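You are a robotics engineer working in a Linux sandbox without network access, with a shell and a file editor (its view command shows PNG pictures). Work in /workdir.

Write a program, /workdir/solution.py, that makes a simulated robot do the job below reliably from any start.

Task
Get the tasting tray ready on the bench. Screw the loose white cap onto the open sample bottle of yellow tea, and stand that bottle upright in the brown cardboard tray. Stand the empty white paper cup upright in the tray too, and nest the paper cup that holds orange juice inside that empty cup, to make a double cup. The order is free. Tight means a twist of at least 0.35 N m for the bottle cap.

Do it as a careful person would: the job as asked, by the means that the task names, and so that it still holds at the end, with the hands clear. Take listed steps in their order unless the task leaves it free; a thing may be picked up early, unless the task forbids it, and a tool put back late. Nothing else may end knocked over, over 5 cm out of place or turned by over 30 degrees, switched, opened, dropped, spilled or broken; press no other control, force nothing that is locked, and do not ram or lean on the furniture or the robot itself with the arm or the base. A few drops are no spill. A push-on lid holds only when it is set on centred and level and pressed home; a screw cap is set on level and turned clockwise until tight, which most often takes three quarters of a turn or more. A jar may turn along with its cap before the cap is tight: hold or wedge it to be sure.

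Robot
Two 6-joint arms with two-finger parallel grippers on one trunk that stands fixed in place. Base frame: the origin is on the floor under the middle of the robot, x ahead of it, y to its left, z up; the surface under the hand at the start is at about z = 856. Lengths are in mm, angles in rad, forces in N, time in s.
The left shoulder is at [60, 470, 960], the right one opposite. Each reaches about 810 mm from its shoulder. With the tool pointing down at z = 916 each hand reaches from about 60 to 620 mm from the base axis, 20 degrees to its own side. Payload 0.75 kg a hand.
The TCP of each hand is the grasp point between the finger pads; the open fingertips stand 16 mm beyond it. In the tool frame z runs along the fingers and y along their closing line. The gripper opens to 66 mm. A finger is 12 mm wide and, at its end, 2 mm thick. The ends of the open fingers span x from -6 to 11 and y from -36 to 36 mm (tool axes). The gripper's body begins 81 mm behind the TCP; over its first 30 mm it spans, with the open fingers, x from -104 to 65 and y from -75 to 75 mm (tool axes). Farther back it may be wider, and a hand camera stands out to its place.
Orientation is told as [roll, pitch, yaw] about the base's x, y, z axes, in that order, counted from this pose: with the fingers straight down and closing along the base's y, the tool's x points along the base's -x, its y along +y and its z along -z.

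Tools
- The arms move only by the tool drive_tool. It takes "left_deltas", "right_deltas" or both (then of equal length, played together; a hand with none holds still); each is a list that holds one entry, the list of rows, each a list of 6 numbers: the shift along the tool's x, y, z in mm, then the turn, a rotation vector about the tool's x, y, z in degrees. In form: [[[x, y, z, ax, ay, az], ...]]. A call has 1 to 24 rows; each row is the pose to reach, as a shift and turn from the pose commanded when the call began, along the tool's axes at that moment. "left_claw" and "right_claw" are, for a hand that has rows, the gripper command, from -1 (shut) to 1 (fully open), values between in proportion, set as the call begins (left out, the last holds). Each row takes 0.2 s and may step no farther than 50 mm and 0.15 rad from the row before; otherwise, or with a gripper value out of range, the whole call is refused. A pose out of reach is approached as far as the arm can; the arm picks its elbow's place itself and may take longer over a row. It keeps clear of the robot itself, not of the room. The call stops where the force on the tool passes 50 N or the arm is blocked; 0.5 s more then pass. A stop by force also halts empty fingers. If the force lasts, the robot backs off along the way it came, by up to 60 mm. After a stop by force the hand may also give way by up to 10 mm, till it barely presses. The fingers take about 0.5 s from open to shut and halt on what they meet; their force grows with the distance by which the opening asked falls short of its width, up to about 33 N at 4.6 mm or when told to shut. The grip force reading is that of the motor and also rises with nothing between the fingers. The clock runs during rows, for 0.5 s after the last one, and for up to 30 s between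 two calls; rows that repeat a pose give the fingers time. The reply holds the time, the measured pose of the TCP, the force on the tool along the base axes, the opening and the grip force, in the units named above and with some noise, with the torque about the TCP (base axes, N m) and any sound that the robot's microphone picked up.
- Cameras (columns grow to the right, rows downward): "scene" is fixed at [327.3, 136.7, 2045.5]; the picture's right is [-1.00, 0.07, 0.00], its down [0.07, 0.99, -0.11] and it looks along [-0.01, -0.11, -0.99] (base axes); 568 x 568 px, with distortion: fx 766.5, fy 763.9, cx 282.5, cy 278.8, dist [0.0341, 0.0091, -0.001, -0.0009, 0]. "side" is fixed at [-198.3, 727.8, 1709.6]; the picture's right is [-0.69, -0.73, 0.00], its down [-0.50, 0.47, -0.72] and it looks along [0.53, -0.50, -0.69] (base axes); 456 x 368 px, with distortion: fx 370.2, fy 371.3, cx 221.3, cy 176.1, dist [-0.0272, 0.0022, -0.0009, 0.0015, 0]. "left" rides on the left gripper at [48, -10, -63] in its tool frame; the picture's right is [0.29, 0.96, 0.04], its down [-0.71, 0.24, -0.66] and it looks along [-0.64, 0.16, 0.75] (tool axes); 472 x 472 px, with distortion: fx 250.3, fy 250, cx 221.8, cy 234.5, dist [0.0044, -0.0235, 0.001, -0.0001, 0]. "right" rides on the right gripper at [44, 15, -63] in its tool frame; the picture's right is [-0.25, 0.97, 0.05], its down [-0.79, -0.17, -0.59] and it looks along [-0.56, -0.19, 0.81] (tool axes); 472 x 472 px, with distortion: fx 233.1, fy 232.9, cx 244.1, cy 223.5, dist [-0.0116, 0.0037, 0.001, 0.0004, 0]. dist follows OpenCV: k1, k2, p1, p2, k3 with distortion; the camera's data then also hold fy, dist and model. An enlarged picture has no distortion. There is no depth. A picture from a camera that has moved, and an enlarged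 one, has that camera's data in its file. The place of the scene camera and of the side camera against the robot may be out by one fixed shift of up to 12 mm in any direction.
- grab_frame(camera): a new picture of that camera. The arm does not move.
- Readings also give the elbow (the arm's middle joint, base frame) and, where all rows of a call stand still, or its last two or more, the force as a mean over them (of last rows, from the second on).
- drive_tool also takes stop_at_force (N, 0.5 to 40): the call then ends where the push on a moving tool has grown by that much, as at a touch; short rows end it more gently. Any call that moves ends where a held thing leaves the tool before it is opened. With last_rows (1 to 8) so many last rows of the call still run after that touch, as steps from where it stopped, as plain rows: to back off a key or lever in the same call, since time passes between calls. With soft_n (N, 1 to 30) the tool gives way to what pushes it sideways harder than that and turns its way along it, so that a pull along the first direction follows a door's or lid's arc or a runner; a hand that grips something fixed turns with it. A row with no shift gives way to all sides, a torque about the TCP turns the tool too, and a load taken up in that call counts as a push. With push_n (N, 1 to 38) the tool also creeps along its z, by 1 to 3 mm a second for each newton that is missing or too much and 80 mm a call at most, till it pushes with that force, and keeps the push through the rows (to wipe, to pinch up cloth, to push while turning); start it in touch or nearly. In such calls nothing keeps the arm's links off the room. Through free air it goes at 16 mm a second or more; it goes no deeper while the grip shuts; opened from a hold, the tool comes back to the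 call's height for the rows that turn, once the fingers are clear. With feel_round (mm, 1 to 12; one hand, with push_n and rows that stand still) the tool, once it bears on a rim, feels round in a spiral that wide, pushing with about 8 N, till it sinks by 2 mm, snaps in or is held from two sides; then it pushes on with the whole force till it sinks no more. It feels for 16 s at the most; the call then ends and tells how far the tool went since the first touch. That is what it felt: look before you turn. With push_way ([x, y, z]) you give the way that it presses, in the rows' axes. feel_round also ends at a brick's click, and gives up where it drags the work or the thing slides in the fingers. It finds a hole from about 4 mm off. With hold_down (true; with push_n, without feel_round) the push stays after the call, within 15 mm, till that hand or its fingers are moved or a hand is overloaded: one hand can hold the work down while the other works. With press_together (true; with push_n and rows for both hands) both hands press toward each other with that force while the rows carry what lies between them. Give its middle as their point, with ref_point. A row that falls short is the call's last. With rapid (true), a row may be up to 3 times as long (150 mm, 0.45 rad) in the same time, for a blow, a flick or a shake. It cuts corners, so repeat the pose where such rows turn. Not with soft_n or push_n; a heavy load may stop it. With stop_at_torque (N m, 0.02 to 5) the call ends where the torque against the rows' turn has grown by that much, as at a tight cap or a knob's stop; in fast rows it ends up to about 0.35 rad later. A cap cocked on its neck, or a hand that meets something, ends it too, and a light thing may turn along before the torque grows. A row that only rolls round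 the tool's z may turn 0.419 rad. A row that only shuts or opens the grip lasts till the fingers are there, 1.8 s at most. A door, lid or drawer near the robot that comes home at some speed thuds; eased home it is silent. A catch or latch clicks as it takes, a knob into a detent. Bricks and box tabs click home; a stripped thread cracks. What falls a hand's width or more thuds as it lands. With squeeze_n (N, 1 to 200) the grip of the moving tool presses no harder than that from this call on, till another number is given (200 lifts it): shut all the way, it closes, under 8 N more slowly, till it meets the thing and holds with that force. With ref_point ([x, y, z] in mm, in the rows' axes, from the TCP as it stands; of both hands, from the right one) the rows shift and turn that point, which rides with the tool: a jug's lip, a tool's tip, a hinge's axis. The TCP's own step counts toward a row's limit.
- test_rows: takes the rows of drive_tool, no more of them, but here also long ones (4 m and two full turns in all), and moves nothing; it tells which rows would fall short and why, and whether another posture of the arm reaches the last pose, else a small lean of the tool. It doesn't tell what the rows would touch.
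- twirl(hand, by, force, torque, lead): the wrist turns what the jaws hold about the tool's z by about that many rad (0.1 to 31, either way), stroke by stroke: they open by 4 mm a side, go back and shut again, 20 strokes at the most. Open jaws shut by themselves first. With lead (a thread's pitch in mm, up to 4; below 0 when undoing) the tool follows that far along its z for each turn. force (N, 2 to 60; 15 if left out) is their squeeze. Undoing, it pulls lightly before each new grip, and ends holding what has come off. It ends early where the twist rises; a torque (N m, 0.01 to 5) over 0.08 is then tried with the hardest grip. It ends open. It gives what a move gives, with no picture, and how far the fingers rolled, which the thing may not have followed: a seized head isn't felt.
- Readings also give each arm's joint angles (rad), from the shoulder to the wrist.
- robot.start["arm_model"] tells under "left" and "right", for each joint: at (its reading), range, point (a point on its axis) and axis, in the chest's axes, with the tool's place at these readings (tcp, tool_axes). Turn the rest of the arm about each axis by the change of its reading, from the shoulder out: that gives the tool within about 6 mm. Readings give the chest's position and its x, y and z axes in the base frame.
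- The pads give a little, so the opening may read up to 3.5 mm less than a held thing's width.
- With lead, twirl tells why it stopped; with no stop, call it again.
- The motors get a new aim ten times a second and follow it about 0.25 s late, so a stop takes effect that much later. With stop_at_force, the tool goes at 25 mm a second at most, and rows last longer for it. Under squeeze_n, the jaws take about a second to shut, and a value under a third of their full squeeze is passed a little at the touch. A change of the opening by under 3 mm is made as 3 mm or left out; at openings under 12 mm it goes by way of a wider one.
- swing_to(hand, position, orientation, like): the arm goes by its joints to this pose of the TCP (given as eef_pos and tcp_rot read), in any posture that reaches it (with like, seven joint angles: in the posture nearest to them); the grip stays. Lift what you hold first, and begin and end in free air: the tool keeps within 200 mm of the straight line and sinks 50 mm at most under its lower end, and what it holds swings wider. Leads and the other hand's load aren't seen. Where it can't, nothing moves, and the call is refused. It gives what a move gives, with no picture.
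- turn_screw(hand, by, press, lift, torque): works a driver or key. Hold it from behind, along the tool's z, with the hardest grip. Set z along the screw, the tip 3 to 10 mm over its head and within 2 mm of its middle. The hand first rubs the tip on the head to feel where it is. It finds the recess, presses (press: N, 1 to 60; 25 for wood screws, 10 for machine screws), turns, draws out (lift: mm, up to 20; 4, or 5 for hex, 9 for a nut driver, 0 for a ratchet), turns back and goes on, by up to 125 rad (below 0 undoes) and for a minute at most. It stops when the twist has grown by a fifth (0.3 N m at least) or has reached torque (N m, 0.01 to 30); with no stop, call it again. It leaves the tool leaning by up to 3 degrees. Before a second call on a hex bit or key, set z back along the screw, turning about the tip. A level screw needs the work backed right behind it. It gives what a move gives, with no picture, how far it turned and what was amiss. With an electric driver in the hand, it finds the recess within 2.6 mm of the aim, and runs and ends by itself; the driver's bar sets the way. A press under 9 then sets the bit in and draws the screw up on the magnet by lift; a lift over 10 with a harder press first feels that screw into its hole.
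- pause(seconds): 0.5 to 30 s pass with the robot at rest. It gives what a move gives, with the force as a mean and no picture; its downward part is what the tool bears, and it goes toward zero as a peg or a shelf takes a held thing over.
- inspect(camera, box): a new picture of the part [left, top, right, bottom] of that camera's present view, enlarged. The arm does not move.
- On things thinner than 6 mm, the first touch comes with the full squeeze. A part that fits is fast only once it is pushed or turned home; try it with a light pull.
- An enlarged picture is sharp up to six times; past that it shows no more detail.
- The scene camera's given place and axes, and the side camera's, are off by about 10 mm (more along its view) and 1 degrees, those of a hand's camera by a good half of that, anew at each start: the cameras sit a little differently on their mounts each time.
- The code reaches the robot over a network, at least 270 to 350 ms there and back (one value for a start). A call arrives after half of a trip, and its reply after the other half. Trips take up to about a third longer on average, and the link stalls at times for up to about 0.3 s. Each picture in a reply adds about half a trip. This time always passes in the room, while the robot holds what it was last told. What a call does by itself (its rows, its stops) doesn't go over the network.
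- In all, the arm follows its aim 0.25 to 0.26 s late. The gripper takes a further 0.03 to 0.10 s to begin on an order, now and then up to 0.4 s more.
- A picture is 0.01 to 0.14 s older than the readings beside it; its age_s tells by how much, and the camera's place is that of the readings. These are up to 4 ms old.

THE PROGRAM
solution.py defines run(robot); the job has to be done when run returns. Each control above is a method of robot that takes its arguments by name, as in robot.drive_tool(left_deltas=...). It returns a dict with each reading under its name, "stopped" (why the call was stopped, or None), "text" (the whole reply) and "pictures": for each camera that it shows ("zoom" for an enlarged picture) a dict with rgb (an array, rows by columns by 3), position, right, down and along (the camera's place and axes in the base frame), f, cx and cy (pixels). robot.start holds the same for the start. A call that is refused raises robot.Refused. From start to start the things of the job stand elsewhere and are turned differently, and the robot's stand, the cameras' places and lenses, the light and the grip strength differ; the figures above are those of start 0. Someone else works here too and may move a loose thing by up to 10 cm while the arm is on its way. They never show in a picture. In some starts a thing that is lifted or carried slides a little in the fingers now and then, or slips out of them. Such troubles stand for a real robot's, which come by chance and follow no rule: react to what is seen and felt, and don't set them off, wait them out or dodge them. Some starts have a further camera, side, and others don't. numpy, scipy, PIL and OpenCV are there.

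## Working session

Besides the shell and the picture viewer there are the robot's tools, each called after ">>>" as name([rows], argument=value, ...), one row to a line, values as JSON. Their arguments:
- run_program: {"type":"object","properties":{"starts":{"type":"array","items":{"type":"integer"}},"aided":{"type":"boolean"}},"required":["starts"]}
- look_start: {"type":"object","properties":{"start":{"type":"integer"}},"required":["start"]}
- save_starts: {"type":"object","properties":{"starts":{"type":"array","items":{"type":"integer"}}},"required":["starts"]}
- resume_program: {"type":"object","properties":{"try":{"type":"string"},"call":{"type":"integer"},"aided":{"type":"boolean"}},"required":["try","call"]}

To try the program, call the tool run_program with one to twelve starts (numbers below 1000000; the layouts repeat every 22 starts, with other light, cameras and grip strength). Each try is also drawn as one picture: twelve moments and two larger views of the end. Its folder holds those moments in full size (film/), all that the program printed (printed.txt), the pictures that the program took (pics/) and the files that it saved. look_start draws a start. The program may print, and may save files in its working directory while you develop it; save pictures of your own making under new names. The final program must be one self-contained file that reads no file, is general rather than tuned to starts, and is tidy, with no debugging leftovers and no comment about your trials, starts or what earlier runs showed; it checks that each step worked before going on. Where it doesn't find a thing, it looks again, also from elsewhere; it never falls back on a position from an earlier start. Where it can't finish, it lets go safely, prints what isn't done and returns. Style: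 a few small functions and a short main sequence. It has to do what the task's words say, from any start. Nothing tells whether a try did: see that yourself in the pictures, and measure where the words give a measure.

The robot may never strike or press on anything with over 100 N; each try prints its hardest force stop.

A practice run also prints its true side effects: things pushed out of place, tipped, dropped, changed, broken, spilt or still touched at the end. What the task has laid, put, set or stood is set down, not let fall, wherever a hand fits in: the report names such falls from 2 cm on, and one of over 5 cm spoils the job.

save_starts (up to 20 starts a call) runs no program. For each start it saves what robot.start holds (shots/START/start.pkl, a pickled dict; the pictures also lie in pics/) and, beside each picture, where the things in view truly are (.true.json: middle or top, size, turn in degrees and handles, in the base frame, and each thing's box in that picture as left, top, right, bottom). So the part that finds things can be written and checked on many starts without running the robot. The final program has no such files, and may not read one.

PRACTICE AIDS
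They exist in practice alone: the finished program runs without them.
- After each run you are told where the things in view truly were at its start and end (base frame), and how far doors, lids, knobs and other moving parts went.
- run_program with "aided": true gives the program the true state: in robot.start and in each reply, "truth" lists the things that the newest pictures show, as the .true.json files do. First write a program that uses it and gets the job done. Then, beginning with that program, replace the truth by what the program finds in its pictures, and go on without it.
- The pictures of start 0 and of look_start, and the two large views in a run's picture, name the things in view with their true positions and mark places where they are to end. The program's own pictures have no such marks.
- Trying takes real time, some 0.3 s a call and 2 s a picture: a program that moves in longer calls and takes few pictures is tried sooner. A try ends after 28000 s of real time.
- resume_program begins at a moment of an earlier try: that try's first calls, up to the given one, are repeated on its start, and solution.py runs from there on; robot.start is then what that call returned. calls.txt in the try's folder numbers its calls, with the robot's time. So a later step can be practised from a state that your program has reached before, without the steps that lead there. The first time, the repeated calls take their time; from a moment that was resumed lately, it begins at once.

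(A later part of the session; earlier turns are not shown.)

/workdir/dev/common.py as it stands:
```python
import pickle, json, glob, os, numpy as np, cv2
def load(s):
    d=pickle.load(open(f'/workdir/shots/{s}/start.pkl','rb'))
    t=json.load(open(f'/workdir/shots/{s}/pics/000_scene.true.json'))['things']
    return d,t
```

View /workdir/dev/m0.png

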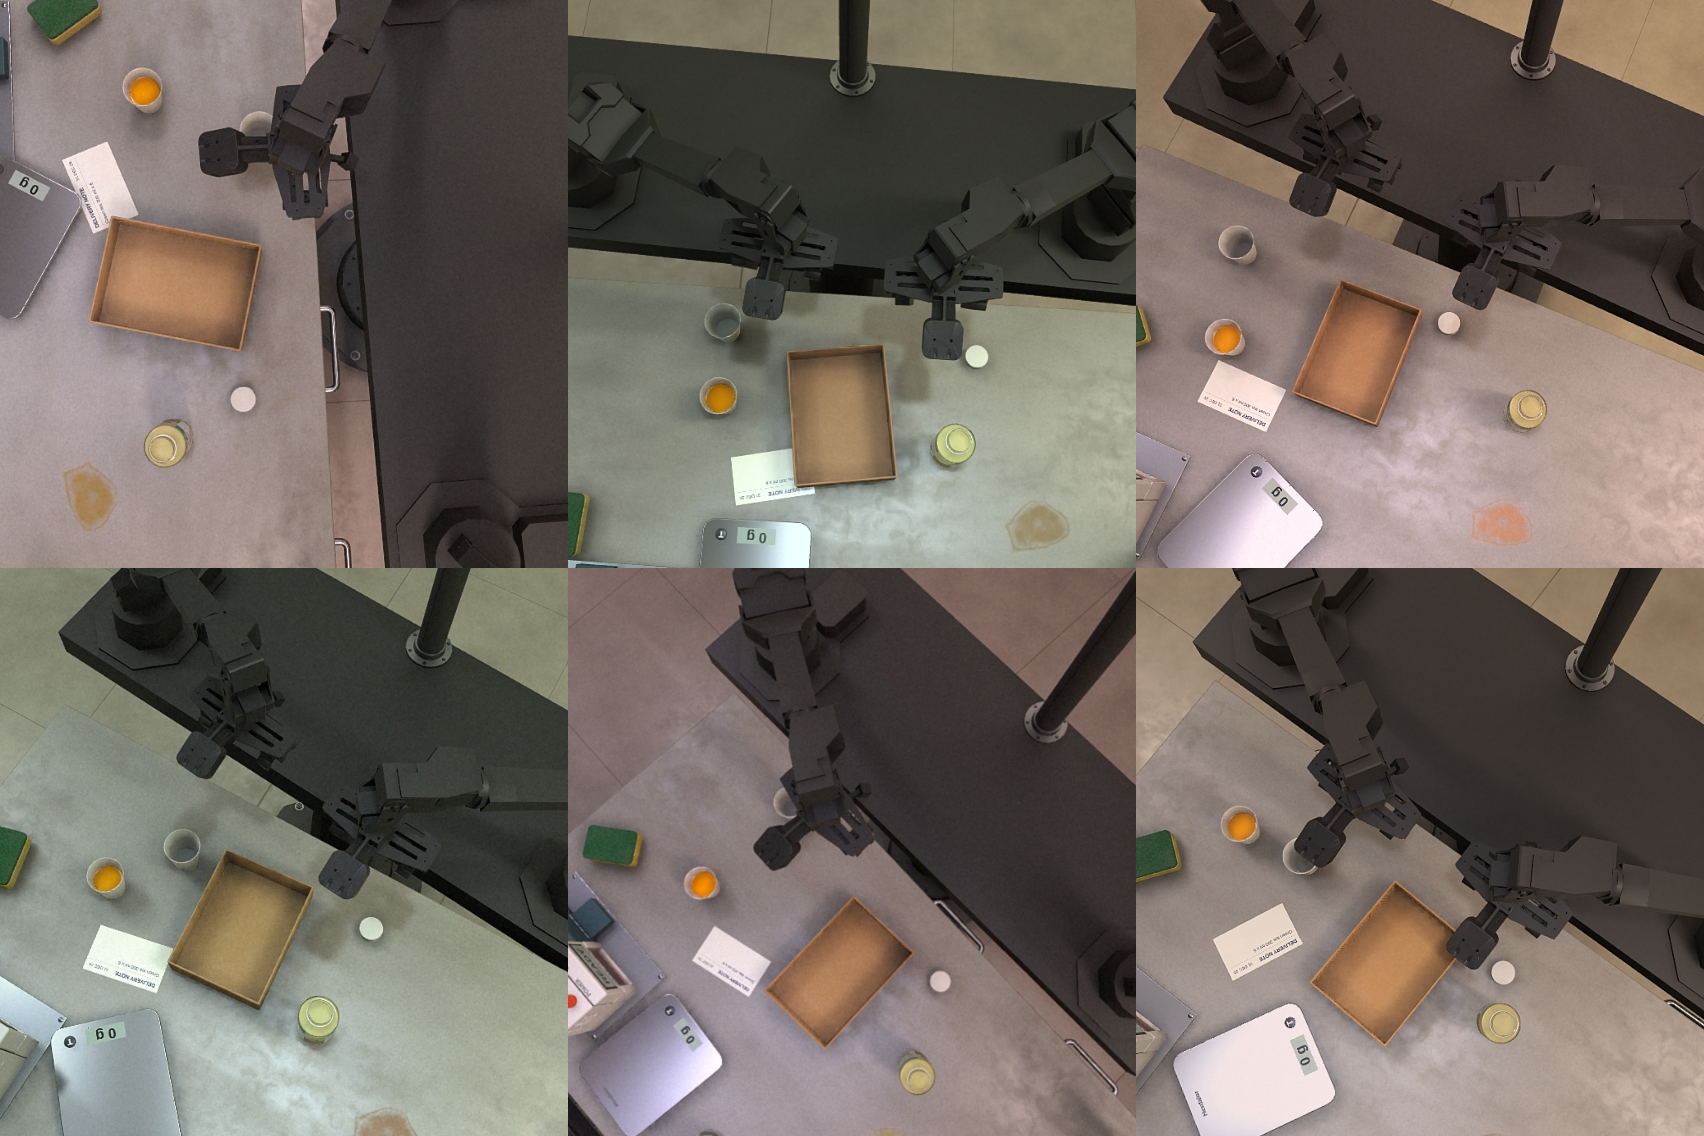

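View /workdir/dev/m6.png

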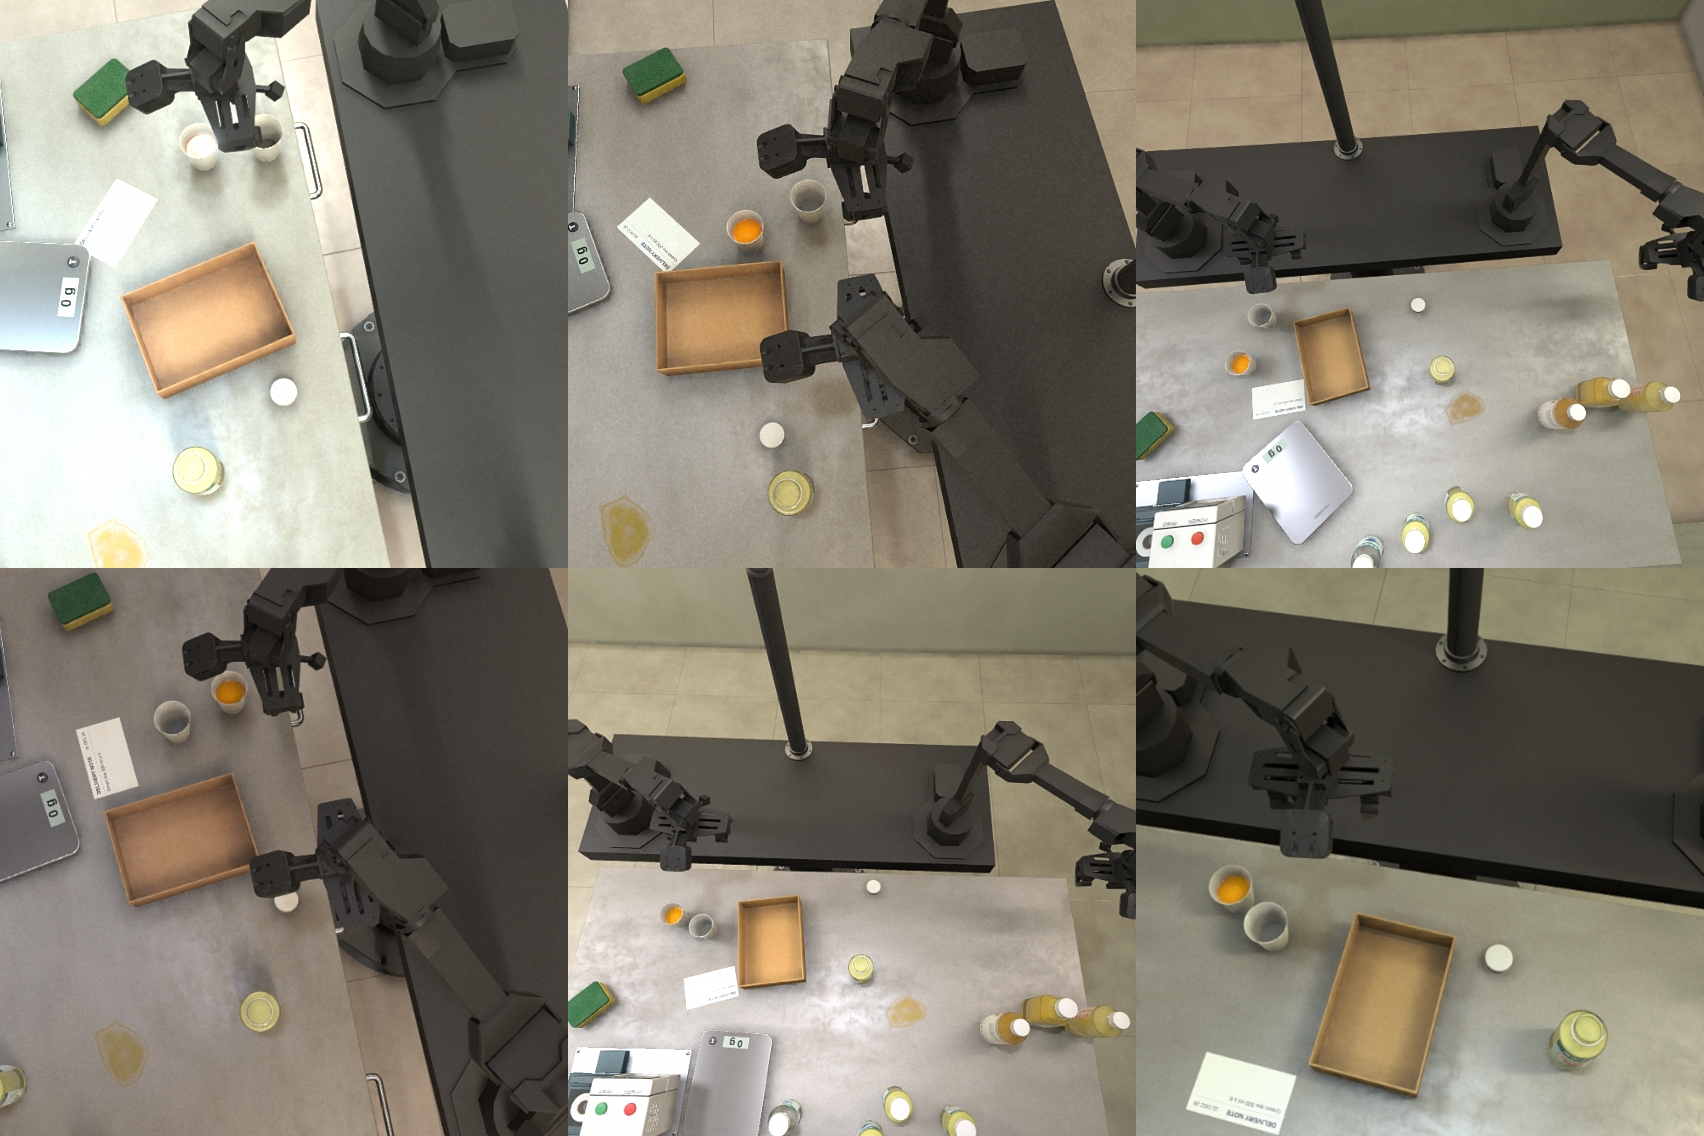

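View /workdir/dev/m12.png

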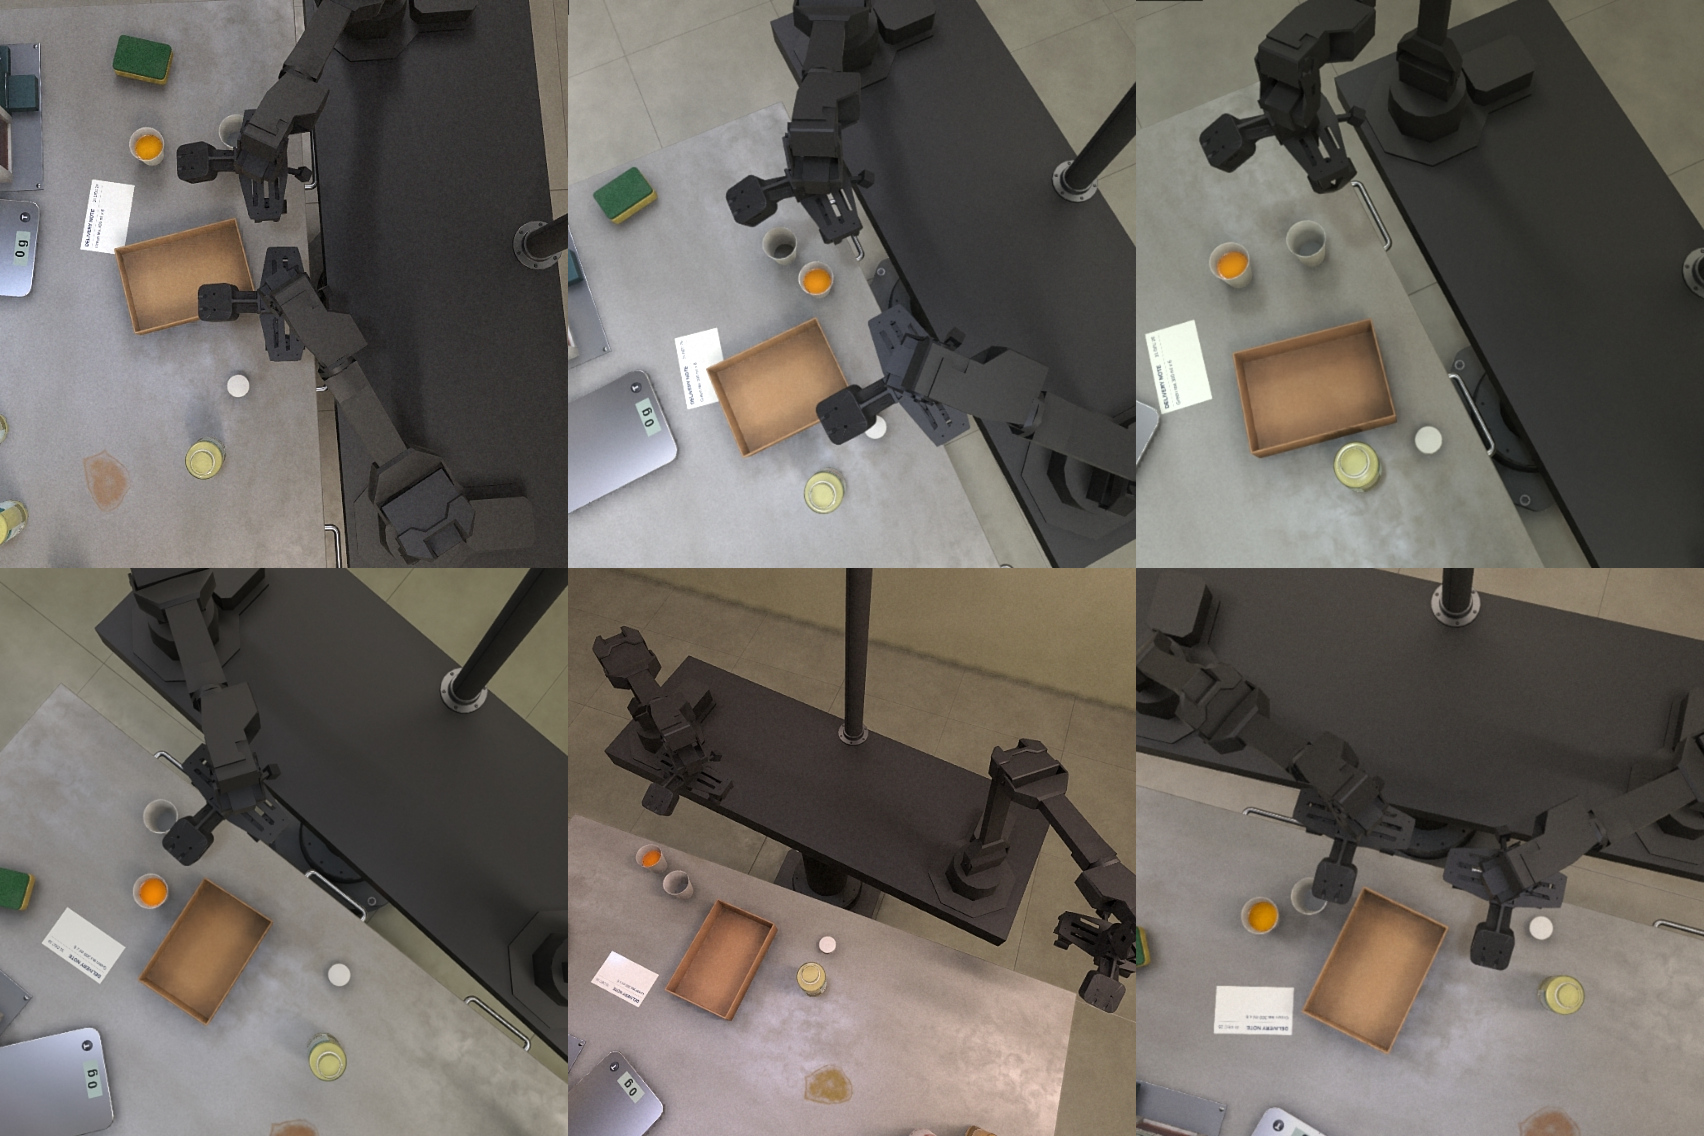

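View /workdir/dev/m18.png

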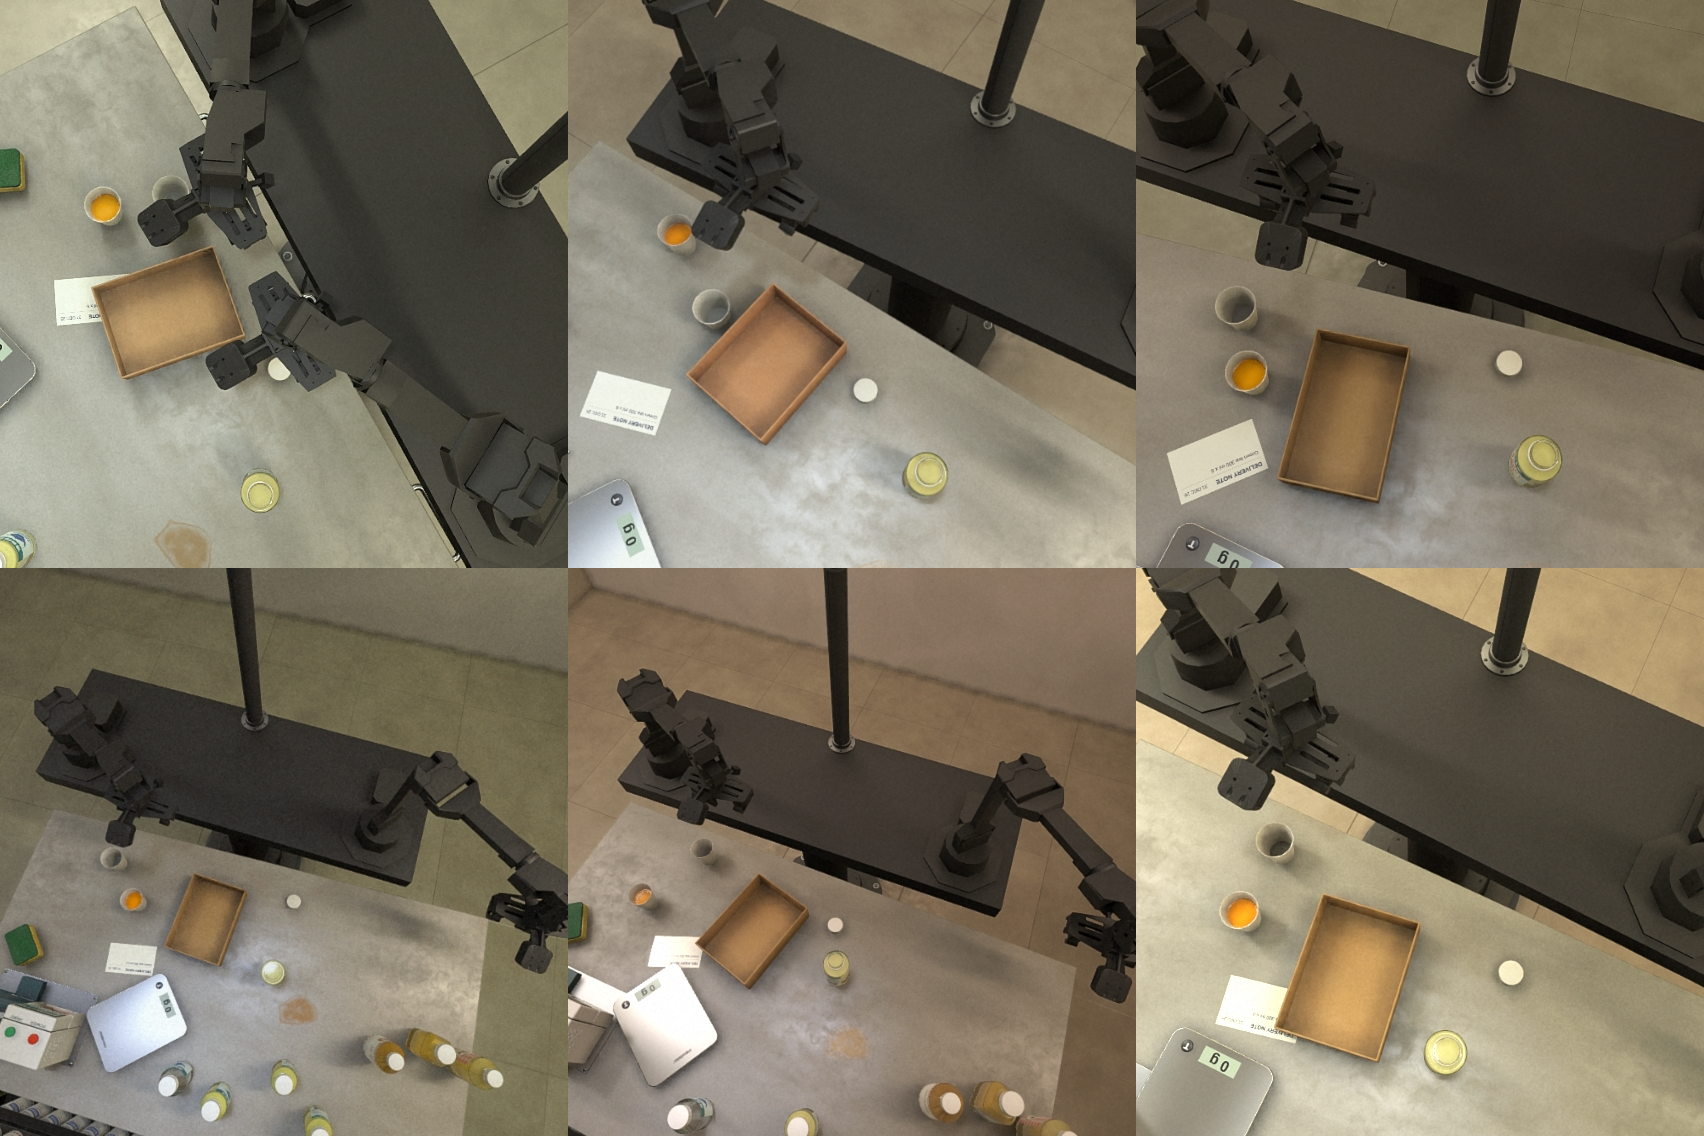

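```bash
cd /workdir; python3 - <<'E'
import sys; sys.path.insert(0,'dev')
from common import *
from scipy.spatial.transform import Rotation as Ro
R0=np.diag([-1.,1,-1])
for s in range(0,40,2):
    d,t=load(s); P=d['pictures']
    o=[]
    for h in ('left','right'):
        R=Ro.from_euler('xyz',d[h+'_tcp_rot']).as_matrix()@R0
        c=P[h]
        o+= [np.round(R.T@(c['position']-d[h+'_eef_pos'])), np.round(R.T@c['along'],2), c['f'], c['rgb'].shape[0]]
    print(s,*o,'side',P['side']['position'],P['side']['f'])
ims=[cv2.resize(load(s)[0]['pictures'][h]['rgb'],(472,472)) for s in (1,2,3,6) for h in ('left','right','side')]
m=np.hstack([np.vstack(ims[i*3:i*3+3]) for i in range(4)])
cv2.imwrite('dev/h.png',m[:,:,::-1])
E
```

```text
0 [ 48. -11. -63.] [-0.64  0.16  0.75] 250.3 472 [ 44.  14. -63.] [-0.56 -0.19  0.81] 233.1 472 side [-198.3  727.8 1709.6] 370.2
2 [ 52. -18. -61.] [-0.57  0.09  0.82] 217.9 472 [ 51.   7. -65.] [-0.6  -0.15  0.78] 190.4 472 side [ 971.7  -98.4 1531.3] 413.5
4 [ 54. -17. -65.] [-0.52  0.15  0.84] 194.8 472 [ 49.  12. -63.] [-0.59 -0.18  0.79] 213.0 472 side [  45.2  822.1 1824. ] 357.3
6 [ 45.  -9. -63.] [-0.62  0.18  0.76] 218.2 472 [ 51.  15. -66.] [-0.62 -0.19  0.76] 210.6 472 side [-136.9 -221.5 1837.8] 441.4
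8 [ 53. -13. -63.] [-0.56  0.18  0.81] 198.7 472 [ 50.  16. -66.] [-0.6  -0.21  0.78] 218.2 472 side [ 610.4 -596.4 2079.9] 463.9
10 [ 46. -16. -67.] [-0.59  0.23  0.77] 221.4 472 [ 51.   9. -63.] [-0.59 -0.19  0.79] 193.8 472 side [ -65.5  689.5 1833.7] 388.9
12 [ 46. -10. -65.] [-0.61  0.1   0.79] 215.0 472 [ 49.  11. -63.] [-0.53 -0.15  0.84] 171.8 472 side [ 530.6 -606.8 2010. ] 498.1
14 [ 53. -13. -64.] [-0.57  0.12  0.81] 182.5 472 [ 52.  16. -68.] [-0.55 -0.11  0.83] 193.5 472 side [-282.3 -373.9 1594. ] 450.9
16 [ 57.  -9. -67.] [-0.55  0.17  0.82] 211.1 472 [ 48.  10. -66.] [-0.61 -0.19  0.77] 199.9 472 side [ 300.   936.3 1614.2] 493.2
18 [ 45. -19. -63.] [-0.63  0.17  0.76] 192.2 472 [ 56.  12. -67.] [-0.64 -0.15  0.75] 212.8 472 side [ 568.2 -612.7 1498.4] 363.3
20 [ 50.  -8. -65.] [-0.6   0.09  0.79] 199.9 472 [ 53.  12. -65.] [-0.64 -0.15  0.76] 212.2 472 side [ 744.3  840.6 1609. ] 493.2
22 [ 48. -10. -67.] [-0.63  0.16  0.76] 205.1 472 [ 45.  17. -63.] [-0.57 -0.11  0.81] 181.9 472 side [-229.6  851.6 2088.9] 493.2
24 [ 55.  -7. -65.] [-0.6   0.22  0.77] 197.4 472 [ 47.  15. -62.] [-0.65 -0.1   0.75] 219.2 472 side [ 698.7 -363.  1685.4] 389.7
26 [ 53. -11. -62.] [-0.61  0.23  0.76] 193.6 472 [ 52.  15. -67.] [-0.56 -0.14  0.82] 201.7 472 side [ 967.4  588.3 1844.8] 503.1
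28 [ 55. -12. -65.] [-0.63  0.1   0.77] 183.7 472 [ 51.  15. -67.] [-0.52 -0.2   0.83] 183.9 472 side [ 725.3  422.6 1473.7] 413.1
30 [ 51. -12. -67.] [-0.62  0.16  0.77] 245.2 472 [ 52.  18. -62.] [-0.61 -0.22  0.76] 190.3 472 side [ 999.4  458.3 1644.1] 350.9
32 [ 49.  -7. -65.] [-0.6   0.2   0.77] 207.1 472 [ 52.   9. -64.] [-0.6  -0.11  0.79] 177.5 472 side [ 955.4 -110.3 1678.1] 382.1
34 [ 49. -16. -68.] [-0.51  0.19  0.84] 217.6 472 [ 53.   7. -64.] [-0.5  -0.18  0.85] 198.1 472 side [ 907.8   -6.1 1624.7] 430.9
36 [ 49. -12. -66.] [-0.52  0.17  0.84] 220.4 472 [ 54.  15. -67.] [-0.57 -0.11  0.81] 178.0 472 side [-523.3 -446.6 1854.5] 493.2
38 [ 53. -10. -65.] [-0.56  0.16  0.82] 205.6 472 [ 47.  12. -63.] [-0.52 -0.14  0.84] 202.6 472 side [1068.   -24.3 1459.3] 446.5
```

View /workdir/dev/h.png

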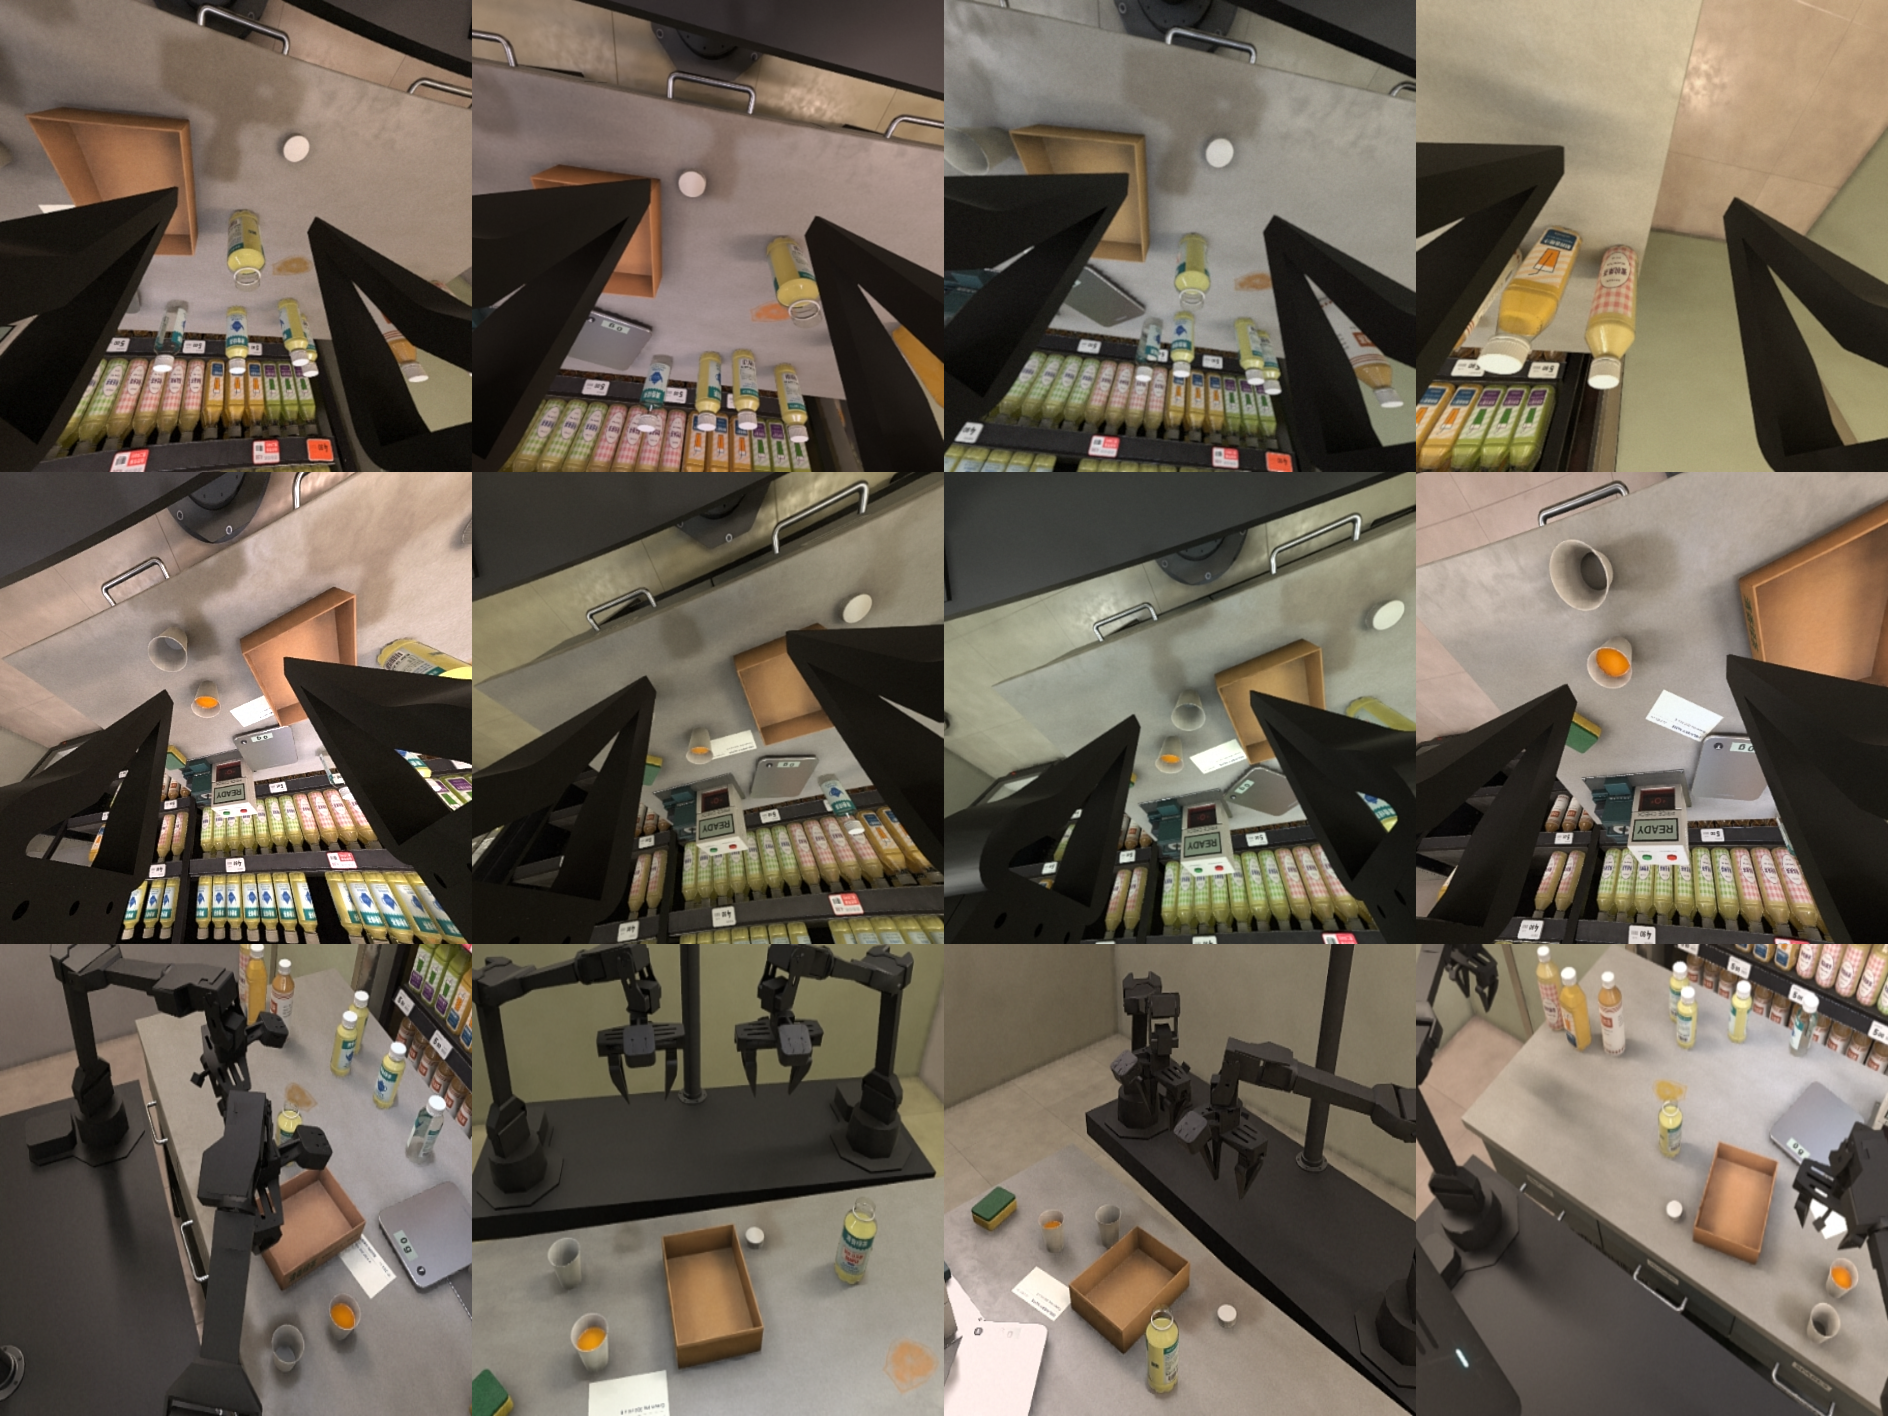

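```bash
cd /workdir; cat > dev/base.py <<'E'
import pickle, time, os
import numpy as np, cv2
from scipy.spatial.transform import Rotation as Rot
DOWN = np.diag([-1., 1., -1.])
SH = {'left': np.array([60., 470, 960]), 'right': np.array([60., -470, 960])}
LOG = []
class Bot:
    def __init__(s, robot):
        s.r = robot; s.now = robot.start; LOG.append(('start', {}, robot.start)); s.truth = {}
    def call(s, name, **kw):
        t = time.time()
        rep = getattr(s.r, name)(**kw)
        LOG.append((name, kw, rep))
        if 'left_eef_pos' in rep: s.now = rep
        if rep.get('stopped'): print('  stopped:', rep['stopped'])
        return rep
    def pose(s, h):
        return np.array(s.now[h + '_eef_pos']), Rot.from_euler('xyz', s.now[h + '_tcp_rot']).as_matrix() @ DOWN
    def rows(s, h, p, R, step=35., turn=0.12):
        p0, R0 = s.pose(h)
        d = R0.T @ (np.array(p) - p0); v = Rot.from_matrix(R0.T @ R).as_rotvec()
        n = int(min(24, max(1, np.ceil(np.linalg.norm(d) / step), np.ceil(np.linalg.norm(v) / turn))))
        return [[*(d * k / n), *np.degrees(v * k / n)] for k in range(1, n + 1)]
    def move(s, h, p, R, step=35., claw=None, quiet=False, **kw):
        kw[h + '_deltas'] = [np.array(s.rows(h, p, R, step)).tolist()]
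        if claw is not None: kw[h + '_claw'] = claw
        rep = s.call('drive_tool', **kw)
        p1, R1 = s.pose(h)
        if not quiet: print(len(LOG) - 1, h, 't', rep['time'], 'to', np.round(p), 'err', np.round(p1 - p, 1), np.round(np.degrees(Rot.from_matrix(R1 @ R.T).as_rotvec()), 1), 'F', rep[h + '_force'], 'w', rep[h + '_grip_width'], rep[h + '_grip_force'])
        return rep
    def pic(s, c):
        return s.call('grab_frame', camera=c)
def facing(h, p, tilt=0., yaw=None):
    if yaw is None: yaw = np.arctan2(p[1] - SH[h][1], p[0] - SH[h][0])
    return Rot.from_euler('xyz', [0, -tilt, yaw]).as_matrix() @ DOWN
def project(c, P):
    q = (np.asarray(P, float) - c['position']) @ np.array([c['right'], c['down'], c['along']]).T
    x, y = q[..., 0] / q[..., 2], q[..., 1] / q[..., 2]
    k1, k2, p1, p2, k3 = c.get('dist', np.zeros(5)); r = x * x + y * y; g = 1 + r * (k1 + r * (k2 + r * k3))
    return np.stack([c['cx'] + c['f'] * (x * g + 2 * p1 * x * y + p2 * (r + 2 * x * x)), c['cy'] + c.get('fy', c['f']) * (y * g + p1 * (r + 2 * y * y) + 2 * p2 * x * y)], -1)
def things(tr):
    tr = tr['things'] if isinstance(tr, dict) else tr
    o = {}
    for x in tr:
        n = x['name']
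        if n == 'tea sample bottle': o['bottle'] = x
        elif n == 'cardboard delivery tray': o['tray'] = x
        elif n == 'paper tasting cup': o['cup2' if 'cup1' in o else 'cup1'] = x
        elif n == 'bottle cap' and x['size'][0] > 37 and x['centre'][0] < 580 and x['centre'][1] < 420: o['cap'] = x
    return o
def run(robot):
    b = Bot(robot)
    try: main(b)
    finally: pickle.dump(LOG, open('log.pkl', 'wb'))
E
cat > dev/e1.py <<'E'
def main(b):
    print(os.getcwd(), b.now.keys())
    T = things(b.now['truth']); print(T)
    for h, p in (('left', [250, 400, 1150]), ('right', [250, -400, 1150])):
        for i in range(2): r = b.move(h, p, facing(h, p))
    print(r['text'], r.keys(), list(r['pictures']))
    r = b.pic('scene'); print(r['text'], r.keys()); sc = r['pictures']['scene']; sd = b.pic('side')['pictures']['side']
    for n in ('bottle', 'cap', 'cup1', 'cup2'):
        for cn, c in (('scene', sc), ('side', sd)):
            u = project(c, T[n]['centre']); w = 48 if cn == 'scene' or n == 'bottle' else 38
            r = b.call('inspect', camera=cn, box=[int(u[0] - w), int(u[1] - w), int(u[0] + w), int(u[1] + w)])
    print(r['text'], {k: (v if k != 'rgb' else v.shape) for k, v in r['pictures']['zoom'].items()})
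    for h, n, dz in (('left', 'cap', 120), ('left', 'cap', 60), ('left', 'cap', 220), ('left', 'bottle', 150), ('left', 'bottle', 110), ('right', 'cup1', 150), ('right', 'cup1', 90)):
        p = np.array(T[n]['centre']) + [0, 0, dz]
        for i in range(4): b.move(h, p, facing(h, p))
        b.pic(h)
    for h in ('left', 'right'):
        for c in (0.3, -0.3, -1, 1):
            r = b.call('drive_tool', **{h + '_deltas': [[[0] * 6]], h + '_claw': c}); print(r['time'], r[h + '_grip_width'], r[h + '_grip_force']); b.pic(h)
E
cat dev/base.py dev/e1.py > solution.py
```

```text
(no output)
```

>>> run_program(starts=[2], aided=true)

```text
start 2: the program ran to its end; ended at 65 s after 65 calls; force stops 0; side effects: none; picture: runs/003_start2/film.png
truly, at the start (base frame, mm): tea sample bottle middle [436.0, 252.0, 942.0], turned 58.0 degrees; delivery tray top [462.0, -33.0, 873.0], turned 5.0 degrees; paper tasting cup middle [387.0, -298.0, 902.0], turned 57.0 degrees; paper tasting cup middle [537.0, -237.0, 902.0], turned -86.0 degrees; bottle cap middle [348.0, 79.0, 877.0], turned -79.0 degrees; cardboard delivery tray middle [462.0, -33.0, 897.0], turned 5.0 degrees; stationery drawer middle [384.0, 87.0, 743.0], slid to 0.0 (shut 0.0, open 330.0); delivery card middle [608.0, -181.0, 869.0], turned -88.0 degrees; spares drawer middle [403.0, -306.0, 743.0], slid to 0.0 (shut 0.0, open 330.0)
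truly, at the end (base frame, mm): tea sample bottle middle [436.0, 252.0, 942.0], turned 58.0 degrees; delivery tray top [462.0, -33.0, 873.0], turned 5.0 degrees; paper tasting cup middle [387.0, -298.0, 902.0], turned 57.0 degrees; paper tasting cup middle [537.0, -237.0, 902.0], turned -86.0 degrees; bottle cap middle [348.0, 79.0, 877.0], turned -79.0 degrees; sponge middle [605.0, -418.0, 885.0]; delivery card middle [608.0, -181.0, 869.0], turned -88.0 degrees; cardboard delivery tray middle [462.0, -33.0, 897.0], turned 5.0 degrees; oolong tea bottle middle [632.0, 509.0, 970.0], turned -87.0 degrees; bottle cap middle [789.0, 279.0, 1010.0], turned 82.0 degrees; green tea bottle middle [789.0, 279.0, 942.0], turned 82.0 degrees; kitchen scale tare button middle [705.0, -95.0, 888.0], slid to -0.0 (shut 0.0, open 2.0); bottle cap middle [824.0, 198.0, 1010.0], turned -146.0 degrees; orange juice bottle middle [587.0, 607.0, 968.0], turned -97.0 degrees; green tea bottle middle [824.0, 198.0, 942.0], turned -146.0 degrees; bottle cap middle [827.0, 408.0, 1010.0], turned 88.0 degrees
truly, parts that move: stationery drawer slides from 0 (shut) to 330 (open) mm: 0 at the start, 0 to 0 on the way, 0 at the end; spares drawer slides from 0 (shut) to 330 (open) mm: 0 at the start, 0 to 0 on the way, 0 at the end; tag drawer slides from 0 (shut) to 330 (open) mm: 0 at the start, 0 to 0 on the way, 0 at the end; kitchen scale tare button slides from 0 (shut) to 2 (open) mm: -0 at the start, -0 to -0 on the way, -0 at the end
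] [-0.4  0.   0.1] F [3.1, -2.3, 6.6] w 66.0 0.1
22 left t 21.7 to [348.  79. 937.] err [-0.4 -0.9 -1. ] [ 0.  -0.2  0.1] F [-2.9, 4.4, 1.7] w 66.0 0.2
23 left t 22.8 to [348.  79. 937.] err [-1.3  0.1 -1.4] [ 0.4 -0.  -0.2] F [-6.7, 8.5, 0.0] w 66.0 0.0
25 left t 25.3 to [ 348.   79. 1097.] err [-1.   0.  -1.6] [ 0.6  0.2 -0.3] F [-17.3, 22.4, -14.1] w 66.0 0.1
26 left t 26.5 to [ 348.   79. 1097.] err [ 1.5 -0.6 -1.4] [0.2 0.  0.1] F [0.6, -1.3, 3.6] w 66.0 0.1
27 left t 27.6 to [ 348.   79. 1097.] err [ 1.7 -1.6 -8.4] [0.6 0.5 0.1] F [15.9, -20.7, 13.4] w 66.0 0.0
28 left t 28.7 to [ 348.   79. 1097.] err [ 0.6 -0.9 -7.6] [0.7 0.8 0.1] F [13.7, -19.9, 9.0] w 66.0 0.1
30 left t 31.2 to [ 436.  252. 1092.] err [0.9 0.8 2.9] [-1.1  0.5  0. ] F [21.4, -12.6, 11.8] w 66.0 0.1
31 left t 32.2 to [ 436.  252. 1092.] err [1.2 1.9 0.1] [-0.4  0.3  0.1] F [21.6, -11.4, 10.8] w 66.0 0.0
32 left t 33.4 to [ 436.  252. 1092.] err [-0.1 -0.6 -0.9] [ 0.2 -0.1 -0. ] F [20.6, -11.8, 11.4] w 66.0 0.1
33 left t 34.4 to [ 436.  252. 1092.] err [-0.1 -0.6 -0.9] [ 0.2 -0.1 -0. ] F [16.2, -8.3, 5.8] w 66.0 0.0
35 left t 36.1 to [ 436.  252. 1052.] err [-0.3  0.   0.5] [ 0.1 -0.2 -0. ] F [19.9, -12.4, 7.3] w 66.0 0.0
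36 left t 37.2 to [ 436.  252. 1052.] err [-0.7 -0.1 -0.1] [ 0.  -0.2  0. ] F [7.3, -5.2, -1.1] w 66.0 0.1
37 left t 38.2 to [ 436.  252. 1052.] err [-0.7 -0.1 -0.1] [ 0.  -0.2  0. ] F [7.8, -5.2, -0.4] w 66.0 0.0
38 left t 39.2 to [ 436.  252. 1052.] err [-1.6  1.4  0.3] [-0.3  0.3  0.1] F [-5.9, 2.5, -8.4] w 66.0 0.1
40 right t 41.9 to [ 387. -298. 1052.] err [-1.8 -1.9  5.2] [-0.1 -0.1 -0.6] F [-11.5, -6.8, -5.5] w 66.0 0.0
41 right t 42.9 to [ 387. -298. 1052.] err [0.8 0.6 3.4] [ 0.2 -0.6  0. ] F [-4.6, -3.3, 1.0] w 66.0 0.0
42 right t 44.0 to [ 387. -298. 1052.] err [1.2 0.9 1.5] [ 0.1 -0.5  0.4] F [2.4, 1.4, 7.9] w 66.0 0.1
43 right t 45.0 to [ 387. -298. 1052.] err [ 0.   0.1 -1.2] [-0.  -0.2  0.3] F [1.5, 0.8, 6.8] w 66.0 0.0
45 right t 46.7 to [ 387. -298.  992.] err [0.3 0.2 1.8] [-0.2  0.1 -0.1] F [1.4, 0.3, 6.6] w 66.0 0.0
46 right t 47.7 to [ 387. -298.  992.] err [-0.8  0.8 -3.1] [ 0.   0.2 -0.1] F [4.0, 2.7, 7.7] w 66.0 0.0
47 right t 48.8 to [ 387. -298.  992.] err [-0.8  0.3 -3.3] [ 0.1  0.2 -0.1] F [-6.4, -3.4, -2.7] w 66.0 0.1
48 right t 49.8 to [ 387. -298.  992.] err [-2.1 -0.4 -1.9] [-0.1  0.7  0. ] F [-12.5, -5.4, -6.1] w 66.0 0.1
51.5 43.0 0.1
53.1 23.0 0.0
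54.8 0.0 26.3
56.8 65.9 0.0
58.5 43.0 0.0
60.2 23.0 0.1
61.9 0.0 25.8
64.3 65.6 0.0
```

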